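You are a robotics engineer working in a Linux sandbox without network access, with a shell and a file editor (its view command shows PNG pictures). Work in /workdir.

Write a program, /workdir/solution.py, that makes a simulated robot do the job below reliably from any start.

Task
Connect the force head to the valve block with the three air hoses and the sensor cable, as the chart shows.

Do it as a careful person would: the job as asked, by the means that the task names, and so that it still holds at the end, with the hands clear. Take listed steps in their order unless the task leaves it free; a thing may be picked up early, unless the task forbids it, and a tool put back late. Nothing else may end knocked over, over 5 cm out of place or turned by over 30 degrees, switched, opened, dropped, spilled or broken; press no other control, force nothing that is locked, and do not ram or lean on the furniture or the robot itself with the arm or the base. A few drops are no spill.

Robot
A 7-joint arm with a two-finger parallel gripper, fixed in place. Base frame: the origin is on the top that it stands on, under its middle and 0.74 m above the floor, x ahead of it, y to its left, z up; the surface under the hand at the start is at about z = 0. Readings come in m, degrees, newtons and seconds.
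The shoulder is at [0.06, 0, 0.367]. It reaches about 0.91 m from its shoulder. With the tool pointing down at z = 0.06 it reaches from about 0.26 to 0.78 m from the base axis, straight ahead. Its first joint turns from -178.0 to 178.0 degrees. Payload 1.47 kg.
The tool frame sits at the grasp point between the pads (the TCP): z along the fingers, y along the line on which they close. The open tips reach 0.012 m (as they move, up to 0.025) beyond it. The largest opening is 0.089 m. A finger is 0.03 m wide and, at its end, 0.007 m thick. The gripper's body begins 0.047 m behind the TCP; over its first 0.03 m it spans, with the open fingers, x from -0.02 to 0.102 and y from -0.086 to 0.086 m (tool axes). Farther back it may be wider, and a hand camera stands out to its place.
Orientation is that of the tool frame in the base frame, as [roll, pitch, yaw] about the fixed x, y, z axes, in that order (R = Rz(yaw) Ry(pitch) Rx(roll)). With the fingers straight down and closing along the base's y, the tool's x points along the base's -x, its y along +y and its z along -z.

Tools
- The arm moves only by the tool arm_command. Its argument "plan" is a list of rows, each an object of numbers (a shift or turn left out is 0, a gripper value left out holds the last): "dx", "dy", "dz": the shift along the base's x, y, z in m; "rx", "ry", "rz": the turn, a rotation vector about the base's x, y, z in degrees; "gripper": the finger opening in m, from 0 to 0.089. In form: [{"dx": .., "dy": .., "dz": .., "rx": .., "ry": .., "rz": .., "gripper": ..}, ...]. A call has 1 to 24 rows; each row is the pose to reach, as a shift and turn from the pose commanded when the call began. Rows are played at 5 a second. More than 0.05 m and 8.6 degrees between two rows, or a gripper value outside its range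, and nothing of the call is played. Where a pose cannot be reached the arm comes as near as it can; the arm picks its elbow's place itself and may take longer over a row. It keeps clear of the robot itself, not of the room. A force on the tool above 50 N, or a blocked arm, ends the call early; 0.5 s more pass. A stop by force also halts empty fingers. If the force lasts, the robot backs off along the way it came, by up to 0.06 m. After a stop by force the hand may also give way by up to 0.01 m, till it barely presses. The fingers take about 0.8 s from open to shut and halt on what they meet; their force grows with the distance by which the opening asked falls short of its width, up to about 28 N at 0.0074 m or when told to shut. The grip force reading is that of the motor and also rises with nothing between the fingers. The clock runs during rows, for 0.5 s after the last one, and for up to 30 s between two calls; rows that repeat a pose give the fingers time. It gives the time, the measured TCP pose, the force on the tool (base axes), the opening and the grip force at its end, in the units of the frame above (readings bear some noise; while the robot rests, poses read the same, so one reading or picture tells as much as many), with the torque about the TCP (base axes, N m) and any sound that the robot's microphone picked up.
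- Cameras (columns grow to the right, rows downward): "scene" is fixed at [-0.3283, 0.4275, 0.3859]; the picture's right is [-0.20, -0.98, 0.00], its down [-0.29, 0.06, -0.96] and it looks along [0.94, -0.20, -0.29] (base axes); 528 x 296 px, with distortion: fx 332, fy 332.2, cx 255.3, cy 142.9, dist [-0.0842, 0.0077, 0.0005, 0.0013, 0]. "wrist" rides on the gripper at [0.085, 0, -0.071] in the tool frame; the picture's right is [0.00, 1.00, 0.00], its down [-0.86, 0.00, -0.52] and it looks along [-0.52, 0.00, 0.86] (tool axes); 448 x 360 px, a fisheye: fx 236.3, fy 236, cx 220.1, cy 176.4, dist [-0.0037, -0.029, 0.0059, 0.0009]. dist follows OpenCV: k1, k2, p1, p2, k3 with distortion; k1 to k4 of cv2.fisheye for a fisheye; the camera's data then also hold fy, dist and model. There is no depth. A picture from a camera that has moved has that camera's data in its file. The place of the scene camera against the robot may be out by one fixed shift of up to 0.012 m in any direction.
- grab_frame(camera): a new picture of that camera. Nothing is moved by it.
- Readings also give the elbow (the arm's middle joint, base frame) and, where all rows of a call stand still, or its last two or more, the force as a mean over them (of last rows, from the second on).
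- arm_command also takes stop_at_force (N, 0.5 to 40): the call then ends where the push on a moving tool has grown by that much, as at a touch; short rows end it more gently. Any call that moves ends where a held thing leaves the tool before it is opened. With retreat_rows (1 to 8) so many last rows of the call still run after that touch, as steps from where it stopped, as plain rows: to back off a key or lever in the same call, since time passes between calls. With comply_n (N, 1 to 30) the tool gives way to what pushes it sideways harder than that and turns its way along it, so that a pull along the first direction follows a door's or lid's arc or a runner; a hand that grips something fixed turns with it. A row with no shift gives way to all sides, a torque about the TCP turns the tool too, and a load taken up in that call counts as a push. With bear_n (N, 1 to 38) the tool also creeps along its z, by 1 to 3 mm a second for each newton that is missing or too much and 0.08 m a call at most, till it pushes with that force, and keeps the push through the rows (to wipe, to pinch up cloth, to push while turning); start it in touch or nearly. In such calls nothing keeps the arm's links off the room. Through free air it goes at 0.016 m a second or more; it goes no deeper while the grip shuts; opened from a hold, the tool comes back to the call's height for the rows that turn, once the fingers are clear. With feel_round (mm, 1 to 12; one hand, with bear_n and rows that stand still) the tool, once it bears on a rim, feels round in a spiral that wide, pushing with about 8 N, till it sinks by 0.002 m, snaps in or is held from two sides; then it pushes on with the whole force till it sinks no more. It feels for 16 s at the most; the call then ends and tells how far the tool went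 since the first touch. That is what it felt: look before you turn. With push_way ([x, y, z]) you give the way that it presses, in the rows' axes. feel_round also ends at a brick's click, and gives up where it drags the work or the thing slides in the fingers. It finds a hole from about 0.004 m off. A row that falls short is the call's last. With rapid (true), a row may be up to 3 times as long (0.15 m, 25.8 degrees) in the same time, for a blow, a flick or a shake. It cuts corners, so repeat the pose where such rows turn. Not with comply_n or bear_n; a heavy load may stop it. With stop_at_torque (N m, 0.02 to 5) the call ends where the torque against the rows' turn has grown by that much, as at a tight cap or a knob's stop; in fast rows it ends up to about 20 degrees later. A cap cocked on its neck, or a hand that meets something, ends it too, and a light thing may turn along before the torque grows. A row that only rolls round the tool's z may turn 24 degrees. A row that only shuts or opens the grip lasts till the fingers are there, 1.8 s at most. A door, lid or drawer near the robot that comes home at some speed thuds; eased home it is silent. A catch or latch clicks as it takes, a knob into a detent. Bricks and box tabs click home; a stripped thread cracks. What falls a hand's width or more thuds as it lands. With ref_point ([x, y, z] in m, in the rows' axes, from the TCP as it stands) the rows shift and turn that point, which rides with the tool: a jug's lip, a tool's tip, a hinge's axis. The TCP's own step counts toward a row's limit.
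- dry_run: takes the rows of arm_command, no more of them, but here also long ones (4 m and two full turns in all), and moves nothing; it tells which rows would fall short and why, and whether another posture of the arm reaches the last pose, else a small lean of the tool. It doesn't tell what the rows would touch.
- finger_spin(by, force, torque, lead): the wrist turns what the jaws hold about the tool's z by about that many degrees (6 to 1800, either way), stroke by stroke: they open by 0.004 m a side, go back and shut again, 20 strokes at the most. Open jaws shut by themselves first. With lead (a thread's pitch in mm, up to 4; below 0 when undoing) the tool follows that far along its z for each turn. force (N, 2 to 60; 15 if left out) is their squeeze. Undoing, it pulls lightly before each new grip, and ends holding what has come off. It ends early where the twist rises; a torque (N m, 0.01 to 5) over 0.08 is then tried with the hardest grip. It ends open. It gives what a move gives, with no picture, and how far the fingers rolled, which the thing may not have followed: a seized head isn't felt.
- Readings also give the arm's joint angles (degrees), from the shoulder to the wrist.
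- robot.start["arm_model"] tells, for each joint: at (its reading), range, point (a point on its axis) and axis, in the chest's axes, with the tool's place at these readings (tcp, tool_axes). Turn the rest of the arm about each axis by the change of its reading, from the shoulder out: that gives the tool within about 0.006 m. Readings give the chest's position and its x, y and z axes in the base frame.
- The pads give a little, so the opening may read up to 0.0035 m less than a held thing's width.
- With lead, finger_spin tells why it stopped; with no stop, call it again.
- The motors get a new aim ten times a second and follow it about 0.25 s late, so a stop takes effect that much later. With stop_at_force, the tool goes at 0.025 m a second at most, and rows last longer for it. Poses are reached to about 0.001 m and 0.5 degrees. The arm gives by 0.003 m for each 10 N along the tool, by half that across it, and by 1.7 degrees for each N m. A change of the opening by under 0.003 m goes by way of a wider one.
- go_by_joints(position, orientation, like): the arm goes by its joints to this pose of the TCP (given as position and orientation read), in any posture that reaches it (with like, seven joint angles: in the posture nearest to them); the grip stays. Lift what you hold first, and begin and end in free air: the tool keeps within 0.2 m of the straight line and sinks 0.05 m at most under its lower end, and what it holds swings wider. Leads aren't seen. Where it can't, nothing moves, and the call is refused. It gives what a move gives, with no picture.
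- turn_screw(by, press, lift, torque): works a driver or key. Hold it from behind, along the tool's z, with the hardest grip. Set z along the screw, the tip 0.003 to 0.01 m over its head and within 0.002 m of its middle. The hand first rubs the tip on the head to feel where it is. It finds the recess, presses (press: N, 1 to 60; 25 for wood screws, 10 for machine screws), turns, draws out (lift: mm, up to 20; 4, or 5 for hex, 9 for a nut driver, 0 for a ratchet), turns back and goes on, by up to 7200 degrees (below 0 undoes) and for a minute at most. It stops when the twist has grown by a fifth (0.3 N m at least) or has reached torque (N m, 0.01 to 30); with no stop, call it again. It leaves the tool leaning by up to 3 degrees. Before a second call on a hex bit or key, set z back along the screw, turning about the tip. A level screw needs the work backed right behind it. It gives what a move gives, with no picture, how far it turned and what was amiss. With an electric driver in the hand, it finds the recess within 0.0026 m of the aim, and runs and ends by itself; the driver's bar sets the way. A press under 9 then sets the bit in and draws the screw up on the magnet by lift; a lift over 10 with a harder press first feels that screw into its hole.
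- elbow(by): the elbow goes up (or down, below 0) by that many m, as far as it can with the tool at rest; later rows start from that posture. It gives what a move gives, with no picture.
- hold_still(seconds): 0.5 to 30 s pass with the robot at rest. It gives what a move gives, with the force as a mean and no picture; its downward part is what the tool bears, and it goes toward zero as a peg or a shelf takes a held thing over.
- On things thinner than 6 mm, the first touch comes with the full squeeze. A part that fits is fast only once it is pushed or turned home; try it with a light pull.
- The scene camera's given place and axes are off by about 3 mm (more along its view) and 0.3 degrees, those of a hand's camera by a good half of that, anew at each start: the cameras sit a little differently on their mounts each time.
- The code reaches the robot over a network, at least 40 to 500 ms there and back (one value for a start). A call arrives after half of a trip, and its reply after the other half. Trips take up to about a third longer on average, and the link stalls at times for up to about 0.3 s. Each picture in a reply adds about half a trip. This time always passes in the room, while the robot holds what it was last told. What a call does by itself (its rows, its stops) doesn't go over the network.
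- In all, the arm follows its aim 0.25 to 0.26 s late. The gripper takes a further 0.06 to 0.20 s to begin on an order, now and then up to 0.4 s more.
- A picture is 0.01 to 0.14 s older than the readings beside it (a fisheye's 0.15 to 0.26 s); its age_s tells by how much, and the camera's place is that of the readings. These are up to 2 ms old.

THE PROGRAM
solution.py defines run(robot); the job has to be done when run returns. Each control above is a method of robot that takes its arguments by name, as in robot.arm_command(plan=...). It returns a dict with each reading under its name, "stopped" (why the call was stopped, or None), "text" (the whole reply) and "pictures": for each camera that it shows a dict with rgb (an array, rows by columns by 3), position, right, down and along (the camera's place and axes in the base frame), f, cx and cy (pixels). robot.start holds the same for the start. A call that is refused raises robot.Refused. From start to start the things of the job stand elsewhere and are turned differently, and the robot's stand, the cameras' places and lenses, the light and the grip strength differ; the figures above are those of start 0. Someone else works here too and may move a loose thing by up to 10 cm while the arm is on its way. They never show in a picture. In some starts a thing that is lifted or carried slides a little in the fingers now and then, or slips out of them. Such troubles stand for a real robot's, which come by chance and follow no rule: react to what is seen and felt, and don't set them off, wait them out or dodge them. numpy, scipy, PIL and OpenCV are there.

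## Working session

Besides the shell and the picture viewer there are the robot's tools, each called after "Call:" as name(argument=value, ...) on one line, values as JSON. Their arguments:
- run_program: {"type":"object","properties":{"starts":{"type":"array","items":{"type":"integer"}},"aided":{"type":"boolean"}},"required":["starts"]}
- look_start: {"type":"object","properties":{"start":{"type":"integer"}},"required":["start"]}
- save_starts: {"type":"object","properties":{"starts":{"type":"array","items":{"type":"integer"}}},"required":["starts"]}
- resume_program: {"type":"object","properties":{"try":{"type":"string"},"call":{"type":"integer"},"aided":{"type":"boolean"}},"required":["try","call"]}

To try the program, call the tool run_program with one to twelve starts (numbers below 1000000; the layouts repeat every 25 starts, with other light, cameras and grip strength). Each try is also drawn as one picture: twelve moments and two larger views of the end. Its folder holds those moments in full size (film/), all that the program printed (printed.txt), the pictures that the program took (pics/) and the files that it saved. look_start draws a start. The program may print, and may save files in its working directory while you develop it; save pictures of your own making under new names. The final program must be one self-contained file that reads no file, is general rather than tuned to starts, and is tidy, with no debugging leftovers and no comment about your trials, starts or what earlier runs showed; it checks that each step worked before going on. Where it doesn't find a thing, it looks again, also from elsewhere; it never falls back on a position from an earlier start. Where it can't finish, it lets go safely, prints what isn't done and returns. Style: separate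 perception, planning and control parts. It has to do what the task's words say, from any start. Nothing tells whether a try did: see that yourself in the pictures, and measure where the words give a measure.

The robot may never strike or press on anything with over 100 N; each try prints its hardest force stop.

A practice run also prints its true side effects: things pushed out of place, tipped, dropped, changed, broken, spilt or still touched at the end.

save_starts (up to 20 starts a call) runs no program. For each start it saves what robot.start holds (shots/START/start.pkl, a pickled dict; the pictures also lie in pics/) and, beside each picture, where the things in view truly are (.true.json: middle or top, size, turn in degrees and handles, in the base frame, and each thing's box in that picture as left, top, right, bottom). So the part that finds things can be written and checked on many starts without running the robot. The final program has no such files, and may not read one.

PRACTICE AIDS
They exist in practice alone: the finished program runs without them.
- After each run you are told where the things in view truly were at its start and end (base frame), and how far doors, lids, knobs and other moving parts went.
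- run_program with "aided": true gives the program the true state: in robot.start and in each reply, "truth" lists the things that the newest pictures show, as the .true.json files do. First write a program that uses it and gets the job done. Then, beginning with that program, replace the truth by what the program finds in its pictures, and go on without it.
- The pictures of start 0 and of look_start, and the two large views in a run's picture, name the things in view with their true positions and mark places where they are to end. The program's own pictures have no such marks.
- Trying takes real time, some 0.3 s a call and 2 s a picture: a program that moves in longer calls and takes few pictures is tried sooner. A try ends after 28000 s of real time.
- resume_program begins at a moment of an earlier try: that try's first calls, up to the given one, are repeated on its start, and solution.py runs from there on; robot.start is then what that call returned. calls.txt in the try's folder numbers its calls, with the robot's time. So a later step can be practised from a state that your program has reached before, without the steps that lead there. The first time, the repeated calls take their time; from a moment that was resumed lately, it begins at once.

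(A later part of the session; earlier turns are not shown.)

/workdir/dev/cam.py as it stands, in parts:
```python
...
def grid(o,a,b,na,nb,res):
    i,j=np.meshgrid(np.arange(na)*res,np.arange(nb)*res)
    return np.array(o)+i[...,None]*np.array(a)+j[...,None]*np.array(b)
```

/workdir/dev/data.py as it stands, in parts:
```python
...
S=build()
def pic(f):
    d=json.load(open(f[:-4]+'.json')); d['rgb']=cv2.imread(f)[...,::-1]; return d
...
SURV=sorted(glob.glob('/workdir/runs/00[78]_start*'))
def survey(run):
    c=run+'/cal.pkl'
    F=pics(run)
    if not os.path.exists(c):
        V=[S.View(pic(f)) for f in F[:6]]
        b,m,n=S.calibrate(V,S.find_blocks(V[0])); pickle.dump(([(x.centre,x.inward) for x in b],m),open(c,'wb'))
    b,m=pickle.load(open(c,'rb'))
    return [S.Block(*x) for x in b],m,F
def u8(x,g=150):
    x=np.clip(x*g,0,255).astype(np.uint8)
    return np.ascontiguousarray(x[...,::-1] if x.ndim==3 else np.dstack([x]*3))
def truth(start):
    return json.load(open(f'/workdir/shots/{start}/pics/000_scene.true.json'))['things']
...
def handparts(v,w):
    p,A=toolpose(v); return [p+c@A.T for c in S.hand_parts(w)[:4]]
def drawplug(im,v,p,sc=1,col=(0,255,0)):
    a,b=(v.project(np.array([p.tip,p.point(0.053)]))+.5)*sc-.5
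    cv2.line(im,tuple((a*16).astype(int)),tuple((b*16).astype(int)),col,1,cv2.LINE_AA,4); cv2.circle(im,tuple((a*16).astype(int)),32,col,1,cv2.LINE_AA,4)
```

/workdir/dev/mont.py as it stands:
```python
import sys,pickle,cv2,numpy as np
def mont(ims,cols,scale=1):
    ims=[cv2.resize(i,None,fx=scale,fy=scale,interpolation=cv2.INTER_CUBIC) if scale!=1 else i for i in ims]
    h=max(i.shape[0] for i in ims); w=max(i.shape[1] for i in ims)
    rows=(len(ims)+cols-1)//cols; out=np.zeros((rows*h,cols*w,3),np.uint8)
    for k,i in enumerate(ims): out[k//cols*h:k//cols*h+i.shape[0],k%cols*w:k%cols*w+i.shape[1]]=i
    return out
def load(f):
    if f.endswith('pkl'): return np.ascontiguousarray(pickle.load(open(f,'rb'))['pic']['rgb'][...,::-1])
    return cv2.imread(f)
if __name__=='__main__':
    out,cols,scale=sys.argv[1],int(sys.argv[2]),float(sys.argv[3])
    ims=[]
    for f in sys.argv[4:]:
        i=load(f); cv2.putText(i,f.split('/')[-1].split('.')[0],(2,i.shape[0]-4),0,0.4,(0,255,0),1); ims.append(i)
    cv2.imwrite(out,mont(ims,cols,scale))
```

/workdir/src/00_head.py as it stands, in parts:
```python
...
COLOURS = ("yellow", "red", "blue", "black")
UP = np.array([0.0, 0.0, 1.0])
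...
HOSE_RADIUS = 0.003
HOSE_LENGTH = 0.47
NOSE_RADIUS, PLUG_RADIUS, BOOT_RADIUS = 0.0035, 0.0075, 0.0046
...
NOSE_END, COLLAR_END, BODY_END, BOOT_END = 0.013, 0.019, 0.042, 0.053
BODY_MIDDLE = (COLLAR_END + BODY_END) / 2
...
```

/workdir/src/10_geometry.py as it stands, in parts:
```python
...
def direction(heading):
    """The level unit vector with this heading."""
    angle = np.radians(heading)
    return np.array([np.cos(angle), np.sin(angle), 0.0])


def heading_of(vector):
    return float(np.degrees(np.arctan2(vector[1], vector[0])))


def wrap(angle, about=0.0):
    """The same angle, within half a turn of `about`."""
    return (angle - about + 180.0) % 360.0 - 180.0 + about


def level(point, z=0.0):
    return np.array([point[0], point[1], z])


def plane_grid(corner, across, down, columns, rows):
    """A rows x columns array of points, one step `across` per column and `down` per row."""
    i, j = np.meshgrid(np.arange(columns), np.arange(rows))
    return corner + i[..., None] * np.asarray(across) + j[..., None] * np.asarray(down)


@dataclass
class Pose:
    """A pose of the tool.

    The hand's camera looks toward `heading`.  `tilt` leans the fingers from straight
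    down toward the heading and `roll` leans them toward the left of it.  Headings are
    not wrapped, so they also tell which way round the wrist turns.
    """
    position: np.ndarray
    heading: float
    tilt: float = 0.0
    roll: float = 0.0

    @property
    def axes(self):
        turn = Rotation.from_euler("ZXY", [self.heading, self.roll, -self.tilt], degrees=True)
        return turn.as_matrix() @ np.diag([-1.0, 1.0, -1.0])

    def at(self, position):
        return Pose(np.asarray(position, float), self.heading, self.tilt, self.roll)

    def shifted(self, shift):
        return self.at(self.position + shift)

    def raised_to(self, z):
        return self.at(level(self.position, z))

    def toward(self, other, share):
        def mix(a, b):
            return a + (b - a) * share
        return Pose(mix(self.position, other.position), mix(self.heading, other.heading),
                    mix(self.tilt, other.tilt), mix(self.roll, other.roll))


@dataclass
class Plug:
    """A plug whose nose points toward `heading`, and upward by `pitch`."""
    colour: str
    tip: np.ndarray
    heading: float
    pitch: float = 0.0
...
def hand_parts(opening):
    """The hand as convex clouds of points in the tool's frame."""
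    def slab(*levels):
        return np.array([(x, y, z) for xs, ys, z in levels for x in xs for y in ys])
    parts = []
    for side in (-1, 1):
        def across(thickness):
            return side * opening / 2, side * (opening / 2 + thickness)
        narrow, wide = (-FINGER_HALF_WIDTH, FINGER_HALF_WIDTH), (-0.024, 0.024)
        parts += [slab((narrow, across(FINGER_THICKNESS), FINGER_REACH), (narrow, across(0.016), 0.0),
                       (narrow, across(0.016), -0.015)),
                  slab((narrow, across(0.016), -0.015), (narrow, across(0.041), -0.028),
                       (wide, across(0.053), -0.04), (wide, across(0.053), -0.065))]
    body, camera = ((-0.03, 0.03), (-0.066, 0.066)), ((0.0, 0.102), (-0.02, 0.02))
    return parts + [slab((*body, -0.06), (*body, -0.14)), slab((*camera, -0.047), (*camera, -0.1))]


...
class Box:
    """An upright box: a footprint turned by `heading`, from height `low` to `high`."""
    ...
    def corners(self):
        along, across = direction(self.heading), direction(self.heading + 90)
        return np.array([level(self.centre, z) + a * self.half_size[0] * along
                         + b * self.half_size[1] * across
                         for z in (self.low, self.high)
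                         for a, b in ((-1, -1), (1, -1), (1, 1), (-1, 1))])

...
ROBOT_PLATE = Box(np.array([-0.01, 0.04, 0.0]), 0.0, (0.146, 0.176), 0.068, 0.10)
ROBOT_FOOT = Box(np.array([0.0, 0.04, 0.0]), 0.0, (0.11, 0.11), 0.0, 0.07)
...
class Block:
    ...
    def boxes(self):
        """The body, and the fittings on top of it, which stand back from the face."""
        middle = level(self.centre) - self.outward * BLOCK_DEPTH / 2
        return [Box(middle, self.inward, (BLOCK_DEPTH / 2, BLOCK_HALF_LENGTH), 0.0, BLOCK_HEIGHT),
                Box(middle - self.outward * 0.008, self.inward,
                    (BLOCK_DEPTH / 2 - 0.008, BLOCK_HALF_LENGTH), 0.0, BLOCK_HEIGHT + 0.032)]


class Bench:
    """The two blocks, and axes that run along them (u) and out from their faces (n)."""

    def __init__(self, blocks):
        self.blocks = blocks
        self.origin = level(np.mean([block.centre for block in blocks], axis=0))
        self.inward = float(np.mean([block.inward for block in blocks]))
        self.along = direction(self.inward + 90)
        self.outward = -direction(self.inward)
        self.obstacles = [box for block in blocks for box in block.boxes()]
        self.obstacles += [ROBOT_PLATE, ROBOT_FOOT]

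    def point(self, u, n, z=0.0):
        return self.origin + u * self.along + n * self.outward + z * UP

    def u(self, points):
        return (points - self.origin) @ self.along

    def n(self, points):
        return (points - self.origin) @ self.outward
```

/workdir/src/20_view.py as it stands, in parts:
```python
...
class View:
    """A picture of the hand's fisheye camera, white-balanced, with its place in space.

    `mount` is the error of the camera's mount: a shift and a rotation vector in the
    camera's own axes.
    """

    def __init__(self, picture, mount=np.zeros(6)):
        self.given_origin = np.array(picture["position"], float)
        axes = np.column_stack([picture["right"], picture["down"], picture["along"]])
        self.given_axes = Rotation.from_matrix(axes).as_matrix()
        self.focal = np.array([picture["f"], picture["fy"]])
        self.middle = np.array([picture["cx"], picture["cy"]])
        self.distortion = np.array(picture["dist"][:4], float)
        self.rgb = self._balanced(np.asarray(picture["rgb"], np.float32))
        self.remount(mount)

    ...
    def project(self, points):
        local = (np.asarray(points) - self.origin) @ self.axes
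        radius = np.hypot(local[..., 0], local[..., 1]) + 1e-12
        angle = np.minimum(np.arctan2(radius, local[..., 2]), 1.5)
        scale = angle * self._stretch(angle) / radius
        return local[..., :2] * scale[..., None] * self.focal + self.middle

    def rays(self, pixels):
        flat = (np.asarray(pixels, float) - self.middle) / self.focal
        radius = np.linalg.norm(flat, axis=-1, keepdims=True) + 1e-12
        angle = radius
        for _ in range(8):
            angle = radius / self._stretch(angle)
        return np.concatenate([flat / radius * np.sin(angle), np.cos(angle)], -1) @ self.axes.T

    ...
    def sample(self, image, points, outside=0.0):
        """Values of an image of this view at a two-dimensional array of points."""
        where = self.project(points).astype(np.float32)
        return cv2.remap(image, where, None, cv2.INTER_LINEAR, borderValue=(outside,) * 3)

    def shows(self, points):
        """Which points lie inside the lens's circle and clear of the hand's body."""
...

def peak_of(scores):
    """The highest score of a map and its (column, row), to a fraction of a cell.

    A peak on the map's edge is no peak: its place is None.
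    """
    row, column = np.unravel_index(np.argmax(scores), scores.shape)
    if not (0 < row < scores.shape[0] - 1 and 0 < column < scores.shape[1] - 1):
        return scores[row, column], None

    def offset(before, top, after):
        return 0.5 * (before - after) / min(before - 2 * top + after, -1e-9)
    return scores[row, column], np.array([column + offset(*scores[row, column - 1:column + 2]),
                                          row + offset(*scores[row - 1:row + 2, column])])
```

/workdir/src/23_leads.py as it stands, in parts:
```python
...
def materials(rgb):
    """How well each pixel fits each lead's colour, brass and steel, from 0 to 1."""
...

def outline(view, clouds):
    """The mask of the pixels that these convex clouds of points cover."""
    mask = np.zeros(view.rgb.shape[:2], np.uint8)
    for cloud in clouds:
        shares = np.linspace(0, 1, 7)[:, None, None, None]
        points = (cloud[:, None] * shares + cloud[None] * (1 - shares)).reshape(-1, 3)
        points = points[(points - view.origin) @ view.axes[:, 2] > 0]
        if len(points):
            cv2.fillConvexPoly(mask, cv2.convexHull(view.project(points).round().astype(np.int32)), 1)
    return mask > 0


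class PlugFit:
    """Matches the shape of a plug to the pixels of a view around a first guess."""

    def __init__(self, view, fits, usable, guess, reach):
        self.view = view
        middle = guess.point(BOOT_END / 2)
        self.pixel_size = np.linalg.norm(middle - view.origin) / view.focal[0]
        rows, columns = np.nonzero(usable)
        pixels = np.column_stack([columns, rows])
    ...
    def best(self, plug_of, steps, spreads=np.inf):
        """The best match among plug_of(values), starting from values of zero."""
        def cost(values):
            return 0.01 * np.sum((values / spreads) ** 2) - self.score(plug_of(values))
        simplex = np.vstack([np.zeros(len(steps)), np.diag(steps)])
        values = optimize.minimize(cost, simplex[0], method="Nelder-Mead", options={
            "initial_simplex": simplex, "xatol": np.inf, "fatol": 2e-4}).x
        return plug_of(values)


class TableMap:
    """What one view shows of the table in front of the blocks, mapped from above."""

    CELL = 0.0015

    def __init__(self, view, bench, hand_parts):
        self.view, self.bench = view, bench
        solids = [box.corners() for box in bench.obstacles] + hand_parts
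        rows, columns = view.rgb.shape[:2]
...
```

```bash
cd /workdir && python - <<'E'
p='/workdir/src/23_leads.py'; s=open(p).read()
s=s[:s.index('class TableMap:')]
s+='''@dataclass
class End:
    """A loose end of a lead: its plug, if seen, and its hose from there on as points."""
    plug: Plug
    hose: np.ndarray


class TableMap:
    """What one view shows of the table in front of the blocks, mapped from above."""

    CELL, STEP = 0.0015, 0.008

    def __init__(self, view, bench):
        self.view, self.bench = view, bench
        self.usable = view.clear_of([box.corners() for box in bench.obstacles] + view.fingers)
        self.fits = materials(view.rgb / self._light()[..., None])
        self.corner = bench.point(-0.48, 0.40, PLUG_RADIUS)
        self.grid = plane_grid(self.corner, self.CELL * bench.along, -self.CELL * bench.outward, 660, 330)
        self.seen = view.sample(self.usable.astype(np.float32), self.grid) > 0.99
        self.maps = {colour: view.sample(self.fits[colour], self.grid) * self.seen for colour in COLOURS}

    def _light(self):
        """The brightness of the bare table at each pixel, shadows included."""
        size = 2 * round(0.018 * self.view.focal[0] / self.view.origin[2]) + 1
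        bright = cv2.GaussianBlur(self.view.rgb.min(-1), (0, 0), 1.0)
        closed = cv2.morphologyEx(bright, cv2.MORPH_CLOSE, np.ones((size, size), np.uint8))
        return np.clip(cv2.blur(closed, (size // 2, size // 2)), 0.45, 1.3)

    def _blurred(self, image, blur):
        return cv2.GaussianBlur(image.astype(np.float32), (0, 0), blur / self.CELL)

    def _peaks(self, image, least, count):
        """The places of a map's highest peaks."""
        for _ in range(count):
            peak = np.unravel_index(np.argmax(image), image.shape)
            if image[peak] < least:
                return
            yield self.grid[peak]
            image = image * (np.linalg.norm(self.grid - self.grid[peak], axis=-1) > 0.022)

    def read(self, image, points):
        """Values of a map where the camera sees these points."""
        eye = self.view.origin
        offset = eye + (points - eye) * (eye[2] - PLUG_RADIUS) / (eye[2] - points[..., 2:]) - self.corner
        cells = np.stack([-offset @ self.bench.outward, offset @ self.bench.along]) / self.CELL
        return ndimage.map_coordinates(image, cells, order=1, output=np.float32)

    def clutter(self, colour, blur=0.0005):
        """A map of the leads other than this one."""
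        return self._blurred(np.max([self.maps[c] for c in COLOURS if c != colour], axis=0) > 0.5, blur)

    def trace(self, colour, places, headings, length):
        """Follow a hose by a beam search from the best of these starts; its points and score."""
        hose, covered = self.maps[colour], np.maximum(self.clutter(colour), ~self.seen)
        turns = np.array([-14.0, -7.0, -3.0, 0.0, 3.0, 7.0, 14.0])
        paths, headings = level(places, HOSE_RADIUS)[:, None], np.asarray(headings, float)
        scores, best = np.zeros(len(paths)), (paths[0], 0.0)
        for _ in range(round(length / self.STEP)):
            parents = np.repeat(np.arange(len(paths)), len(turns))
            headings = (headings[:, None] + turns).ravel()
            step, aside = self.STEP * direction(headings), 0.011 * direction(headings + 90)
            places = paths[parents, -1] + step
            between = places - step / 2
            gains = ((self.read(hose, places) + self.read(hose, between)) / 2 - 0.2
                     - (self.read(hose, between + aside) + self.read(hose, between - aside)) / 2)
            gains = np.where(self.read(covered, between) > 0.5, np.maximum(gains, -0.08), gains)
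            scores = (scores[:, None] - 0.0008 * turns ** 2).ravel() + gains
            order = np.argsort(-scores)
            cells = np.column_stack([places[order, :2] / 0.002, headings[order] / 8]).round()
            keep = order[np.sort(np.unique(cells, axis=0, return_index=True)[1])[:150]]
            paths = np.concatenate([paths[parents[keep]], places[keep, None]], axis=1)
            headings, scores = headings[keep], scores[keep]
            if scores[0] > best[1]:
                best = (paths[0], scores[0])
            elif scores[0] < best[1] - 1.2:
                break
        return best

    def find_hose(self, colour):
        """The longest stretch of this colour's hose, as points; None if there is none."""
        ridges = self._blurred(self.maps[colour], 0.002) - self._blurred(self.maps[colour], 0.007)
        around, found = np.arange(0, 360, 10), [(None, 3.0)]
        for seed in self._peaks(ridges, 0.1, 8):
            half, _ = self.trace(colour, np.tile(seed, (len(around), 1)), around, HOSE_LENGTH)
            if len(half) > 2:
                found.append(self.trace(colour, half[-1:], [heading_of(half[-3] - half[-1])], HOSE_LENGTH))
        return max(found, key=lambda trace: trace[1])[0]

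    def hose_near(self, colour, place, heading):
        """The place and heading of the hose that runs near `place`; None if there is none."""
        starts = [(place - 3 * self.STEP * direction(heading) + aside * direction(heading + 90), heading + turn)
                  for aside in np.arange(-0.02, 0.0201, 0.001) for turn in (-20, 0, 20)]
        points, score = self.trace(colour, *map(np.array, zip(*starts)), 6 * self.STEP)
        if len(points) < 6 or score < 1.0:
            return None
        return points[2:5].mean(0), wrap(heading_of(points[5] - points[1]), heading)

    def find_ends(self, colour):
        """The ends of this lead whose plugs are seen lying on the table, the best match first."""
        blobs = self._blurred(self.maps[colour], 0.005)
        if colour == "black":
            blobs *= self._blurred(self.maps["yellow"], 0.01) > 0.004
        ends = []
        found = filter(None, (self._end_at(colour, peak) for peak in self._peaks(blobs, 0.45, 8)))
        for end in sorted(found, key=lambda end: -end.plug.score):
            if all(np.linalg.norm(end.plug.middle - other.plug.middle) > 0.013 for other in ends):
                ends.append(end)
        return ends[:2]

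    def _end_at(self, colour, middle):
        """The plug whose body lies near `middle`, with its hose; None if it is no plug."""
        def lying(place, heading):
            return Plug(colour, place + BODY_MIDDLE * direction(heading), wrap(heading))
        around = np.arange(0, 360, 6)
        tail, _ = self.trace(colour, middle + 0.022 * direction(around), around, 0.07)
        if len(tail) < 3:
            return None
        ahead = heading_of(middle - tail[1])
        fit = PlugFit(self.view, self.fits, self.usable, lying(middle, ahead), 0.05)
        guess = max((lying(middle + shift * direction(ahead), ahead + turn)
                     for turn in (-24, -12, 0, 12, 24) for shift in (-0.003, 0, 0.004)), key=fit.score)
        plug = fit.best(lambda v: lying(guess.middle + [v[0], v[1], 0], guess.heading + v[2]),
                        (0.002, 0.002, 8.0), np.array([0.01, 0.01, 15.0]))
        metal, body, _ = fit.shares(plug)
        plug.shares=fit.shares(plug)
        if plug.score < 0.0 or body < 0.55 or (colour == "black" and metal < 0.25):
            return None
        hose, _ = self.trace(colour, plug.point(BOOT_END)[None], [plug.heading + 180], HOSE_LENGTH)
        return End(plug, hose) if len(hose) > 3 else None


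def find_held_plug(view, expected):
    """The plug between the fingers, which may have slid from where it is expected."""
    fit = PlugFit(view, materials(view.rgb), view.clear_of(view.fingers), expected, 0.045)
    ahead, aside = direction(expected.heading), direction(expected.heading + 90)

    def moved(plug, values):
        turned = Plug(plug.colour, np.zeros(3), plug.heading + values[3], plug.pitch + values[4])
        turned.tip = (plug.middle + values[0] * ahead + values[1] * aside + values[2] * UP
                      + BODY_MIDDLE * turned.axis)
        return turned
    starts = [moved(expected, (slide, 0, 0, 0, pitch))
              for slide in np.arange(-0.015, 0.0151, 0.003) for pitch in (-24, -12, 0, 12, 24)]
    start = max(starts, key=lambda plug: fit.score(plug) - 0.004 * abs(plug.pitch - expected.pitch))
    return fit.best(lambda values: moved(start, values), (0.002, 0.001, 0.002, 2.0, 5.0),
                    np.array([0.01, 0.001, 0.002, 1.5, 8.0]))
'''
i=s.index('def outline(view'); j=s.index('class PlugFit')
s=s[:i]+s[j:]
s=s.replace('''        return plug_of(values)
''','''        plug = plug_of(values)
        plug.score = self.score(plug)
        return plug
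''')
open(p,'w').write(s)

p='/workdir/src/20_view.py'; s=open(p).read()
s=s.replace('''    camera's own axes.
    """

    def __init__(self, picture, mount=np.zeros(6)):
''','''    camera's own axes.  `fingers` are the hand's parts that stand in the picture.
    """

    def __init__(self, picture, mount, fingers):
        self.fingers = fingers
''')
s=s.replace('''

def peak_of(''','''
    def clear_of(self, solids):
        """The mask of the usable pixels that none of these convex clouds of points covers."""
        rows, columns = self.rgb.shape[:2]
        pixels = plane_grid(np.zeros(2), (1, 0), (0, 1), columns, rows)
        mask = self.shows(self.origin + self.rays(pixels)).astype(np.uint8)
        shares = np.linspace(0, 1, 7)[:, None, None, None]
        for solid in solids:
            points = (solid[:, None] * shares + solid[None] * (1 - shares)).reshape(-1, 3)
            points = points[(points - self.origin) @ self.axes[:, 2] > 0]
            if len(points):
                cv2.fillConvexPoly(mask, cv2.convexHull(self.project(points).round().astype(np.int32)), 0)
        return mask > 0


def peak_of(''')
open(p,'w').write(s)

p='/workdir/src/10_geometry.py'; s=open(p).read()
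s=s.replace('''    """The level unit vector with this heading."""
    angle = np.radians(heading)
    return np.array([np.cos(angle), np.sin(angle), 0.0])''','''    """The level unit vector with this heading, or one for each of an array of headings."""
    angle = np.radians(heading)
    return np.stack([np.cos(angle), np.sin(angle), np.zeros_like(angle)], axis=-1)''')
s=s.replace('''    return np.array([point[0], point[1], z])''','''    return np.asarray(point) * [1.0, 1.0, 0.0] + z * UP''')
s=s.replace('''    """The hand as convex clouds of points in the tool's frame."""''','''    """The hand as convex clouds of points in the tool's frame: four finger parts, body, camera."""''')
s=s.replace('''        self.obstacles = [box for block in blocks for box in block.boxes()]
        self.obstacles += [ROBOT_PLATE, ROBOT_FOOT]
''','''        self.filled = set()

    @property
    def obstacles(self):
        plugs = [Box(port.point(0.02), port.inward, (0.022, 0.009), port.mouth[2] - 0.009, port.mouth[2] + 0.009)
                 for port in self.filled]
        return [box for block in self.blocks for box in block.boxes()] + plugs + [ROBOT_PLATE, ROBOT_FOOT]
''')
s=s.replace('''class Bench:
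    """The two blocks, and axes''','''@dataclass(eq=False)
class Port:
    """A socket and the lead it is to take; `side` is -1 on the near block and 1 on the far one."""
    colour: str
    side: int
    mouth: np.ndarray
    inward: float

    def point(self, in_front):
        return self.mouth - in_front * direction(self.inward)

    def __str__(self):
        return f"the {self.colour} lead's plug on the {'near' if self.side < 0 else 'far'} block"


class Bench:
    """The two blocks, their filled ports, and axes''')
open(p,'w').write(s)
E
python - <<'E'
p='/workdir/dev/data.py'; s=open(p).read()
s=s.replace("S.View(pic(f)) for f","view(f) for f")
s+='''
def view(f,m=np.zeros(6),w=0.089):
    v=S.View(pic(f),m,[]); v.fingers=handparts(v,w); return v
def drawpath(im,v,P,sc=1,col=(0,255,255)):
    cv2.polylines(im,[(((v.project(P)+.5)*sc-.5)*16).astype(np.int32)],False,col,1,cv2.LINE_AA,4)
'''
open(p,'w').write(s)
E
cat > dev/t_plug.py <<'E'
from data import *
import time
out=[]
for run in SURV:
    b,m,F=survey(run); bench=S.Bench(b); T=truth(run.split('start')[1])
    v=view(F[int(sys.argv[1])],m); t0=time.time()
    M=S.TableMap(v,bench)
    im=u8(v.rgb*(0.6+0.4*M.usable[...,None]))
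    s=''
    for c in S.COLOURS:
        TT=[t for t in T if t['name'].startswith(c) and 'size' in t]
        s+='\n  '+c
        for end in M.find_ends(c):
            p=end.plug
            e=min(((p.point(0.026)-t['centre'])*1000 for t in TT),key=np.linalg.norm)
            ok=np.linalg.norm(e)<12
            s+=' %s%.2f %s %s L%d|'%('' if ok else '**',p.score,np.round(p.shares[:2],2),e[:2].round(0) if ok else '',len(end.hose))
            drawplug(im,v,p,1,(0,255,0) if ok else (255,0,255)); drawpath(im,v,end.hose,1,(255,255,255))
        h=M.find_hose(c); s+=' H%s'%(None if h is None else len(h))
    print(run[-7:],round(time.time()-t0,1),s)
    out.append(im)
cv2.imwrite('/workdir/tmp/m.png',mont(out,4,1))
E
cd dev && python t_plug.py 7
```

```text
start15 8.4 
  yellow 0.37 [0.47 0.84] [-0. -0.] L60| 0.18 [0.39 0.77] [-1. -1.] L60| H60
  red 0.30 [0.66 0.67] [-2. -1.] L60| 0.11 [0.46 0.62] [ 2. -0.] L60| H60
  blue 0.32 [0.44 0.78] [-0.  1.] L60| 0.18 [0.19 0.76] [-2. -0.] L60| H60
  black 0.58 [0.71 0.79] [2. 0.] L60| 0.39 [0.51 0.75] [-5.  0.] L60| H60
_start8 5.3 
  yellow 0.28 [0.44 0.81] [ 4. -0.] L60| 0.15 [0.44 0.69] [ 0. -1.] L60| H60
  red 0.34 [0.73 0.67] [2. 0.] L60| 0.08 [0.43 0.66] [-1. -2.] L60| H60
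  blue 0.36 [0.6  0.71] [1. 0.] L60| 0.15 [0.22 0.74] [ 0. -2.] L60| H57
  black 0.51 [0.66 0.74] [2. 2.] L60| 0.48 [0.54 0.77] [-3. -3.] L60| H60
start10 6.7 
  yellow 0.36 [0.46 0.82] [-1.  0.] L60| 0.28 [0.43 0.81] [-0.  1.] L60| H60
  red 0.35 [0.72 0.66] [0. 1.] L60| 0.19 [0.52 0.67] [-3. -0.] L60| H60
  blue 0.43 [0.5  0.81] [-1.  0.] L60| 0.23 [0.38 0.69] [-1.  1.] L60| H60
  black 0.48 [0.57 0.75] [3. 1.] L60| 0.41 [0.72 0.7 ] [-5. -0.] L60| H60
start11 6.4 
  yellow 0.27 [0.46 0.84] [-0. -2.] L60| 0.07 [0.41 0.7 ] [ 2. -0.] L60| H60
  red 0.34 [0.66 0.72] [ 2. -1.] L60| 0.08 [0.37 0.68] [-0. -3.] L60| H60
  blue 0.39 [0.49 0.78] [ 1. -1.] L60| 0.09 [0.14 0.76] [-1. -2.] L60| H60
  black 0.54 [0.55 0.8 ] [ 1. -4.] L60| 0.40 [0.59 0.71] [2. 2.] L60| H60
start13 5.7 
  yellow 0.26 [0.49 0.77] [-0.  1.] L60| 0.09 [0.42 0.7 ] [-0.  2.] L60| H60
  red 0.27 [0.61 0.7 ] [-3.  1.] L60| 0.06 [0.38 0.65] [2. 1.] L60| H60
  blue 0.35 [0.54 0.77] [-1. -0.] L60| 0.11 [0.35 0.63] [ 1. -1.] L60| H60
  black 0.43 [0.56 0.75] [-4.  0.] L60| 0.29 [0.63 0.64] [ 4. -0.] L60| H60
start14 8.6 
  yellow 0.29 [0.46 0.82] [ 0. -2.] L60| 0.19 [0.4  0.76] [ 0. -2.] L60| H60
  red 0.36 [0.67 0.69] [-2. -1.] L60| 0.16 [0.45 0.65] [ 2. -1.] L60| H60
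  blue 0.33 [0.41 0.82] [-1. -2.] L60| 0.17 [0.25 0.73] [ 1. -2.] L60| H60
  black 0.61 [0.7  0.79] [ 3. -2.] L60| **0.56 [0.47 0.85]  L60| H60
start18 7.0 
  yellow 0.19 [0.41 0.76] [ 2. -1.] L60| H60
  red 0.32 [0.65 0.72] [-1. -1.] L60| 0.13 [0.53 0.59] [ 2. -1.] L60| H60
  blue 0.36 [0.44 0.78] [ 0. -0.] L60| 0.24 [0.43 0.67] [ 1. -0.] L60| H60
  black 0.40 [0.63 0.69] [ 4. -2.] L60| 0.38 [0.63 0.72] [-3. -1.] L60| H60
start19 6.3 
  yellow 0.34 [0.47 0.79] [2. 0.] L60| 0.25 [0.41 0.79] [-0. -0.] L60| H60
  red 0.46 [0.85 0.75] [-1. -1.] L60| 0.15 [0.48 0.6 ] [ 2. -0.] L60| H60
  blue 0.43 [0.52 0.81] [ 1. -0.] L60| 0.19 [0.37 0.67] [ 2. -0.] L60| H60
  black 0.59 [0.56 0.83] [-3.  0.] L60| 0.47 [0.68 0.71] [5. 0.] L60| H60
start23 5.5 
  yellow 0.29 [0.46 0.8 ] [1. 0.] L60| 0.27 [0.47 0.74] [1. 0.] L60| H60
  red 0.34 [0.57 0.72] [-1.  0.] L60| 0.12 [0.46 0.59] [3. 0.] L60| H60
  blue 0.39 [0.56 0.76] [ 2. -0.] L60| 0.14 [0.16 0.77] [ 1. -0.] L60| H60
  black 0.54 [0.42 0.86] [-3. -0.] L60| 0.50 [0.65 0.77] [4. 3.] L60| H60
_start9 5.5 
  yellow 0.38 [0.45 0.83] [1. 0.] L60| 0.33 [0.42 0.8 ] [1. 1.] L60| H60
  red 0.40 [0.74 0.68] [ 2. -0.] L60| 0.29 [0.53 0.7 ] [-0.  1.] L60| H60
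  blue 0.45 [0.49 0.8 ] [-0.  1.] L60| 0.43 [0.57 0.75] [1. 0.] L60| H60
  black 0.66 [0.81 0.77] [-3.  0.] L60| 0.45 [0.61 0.72] [ 3. -0.] L60| H60
```

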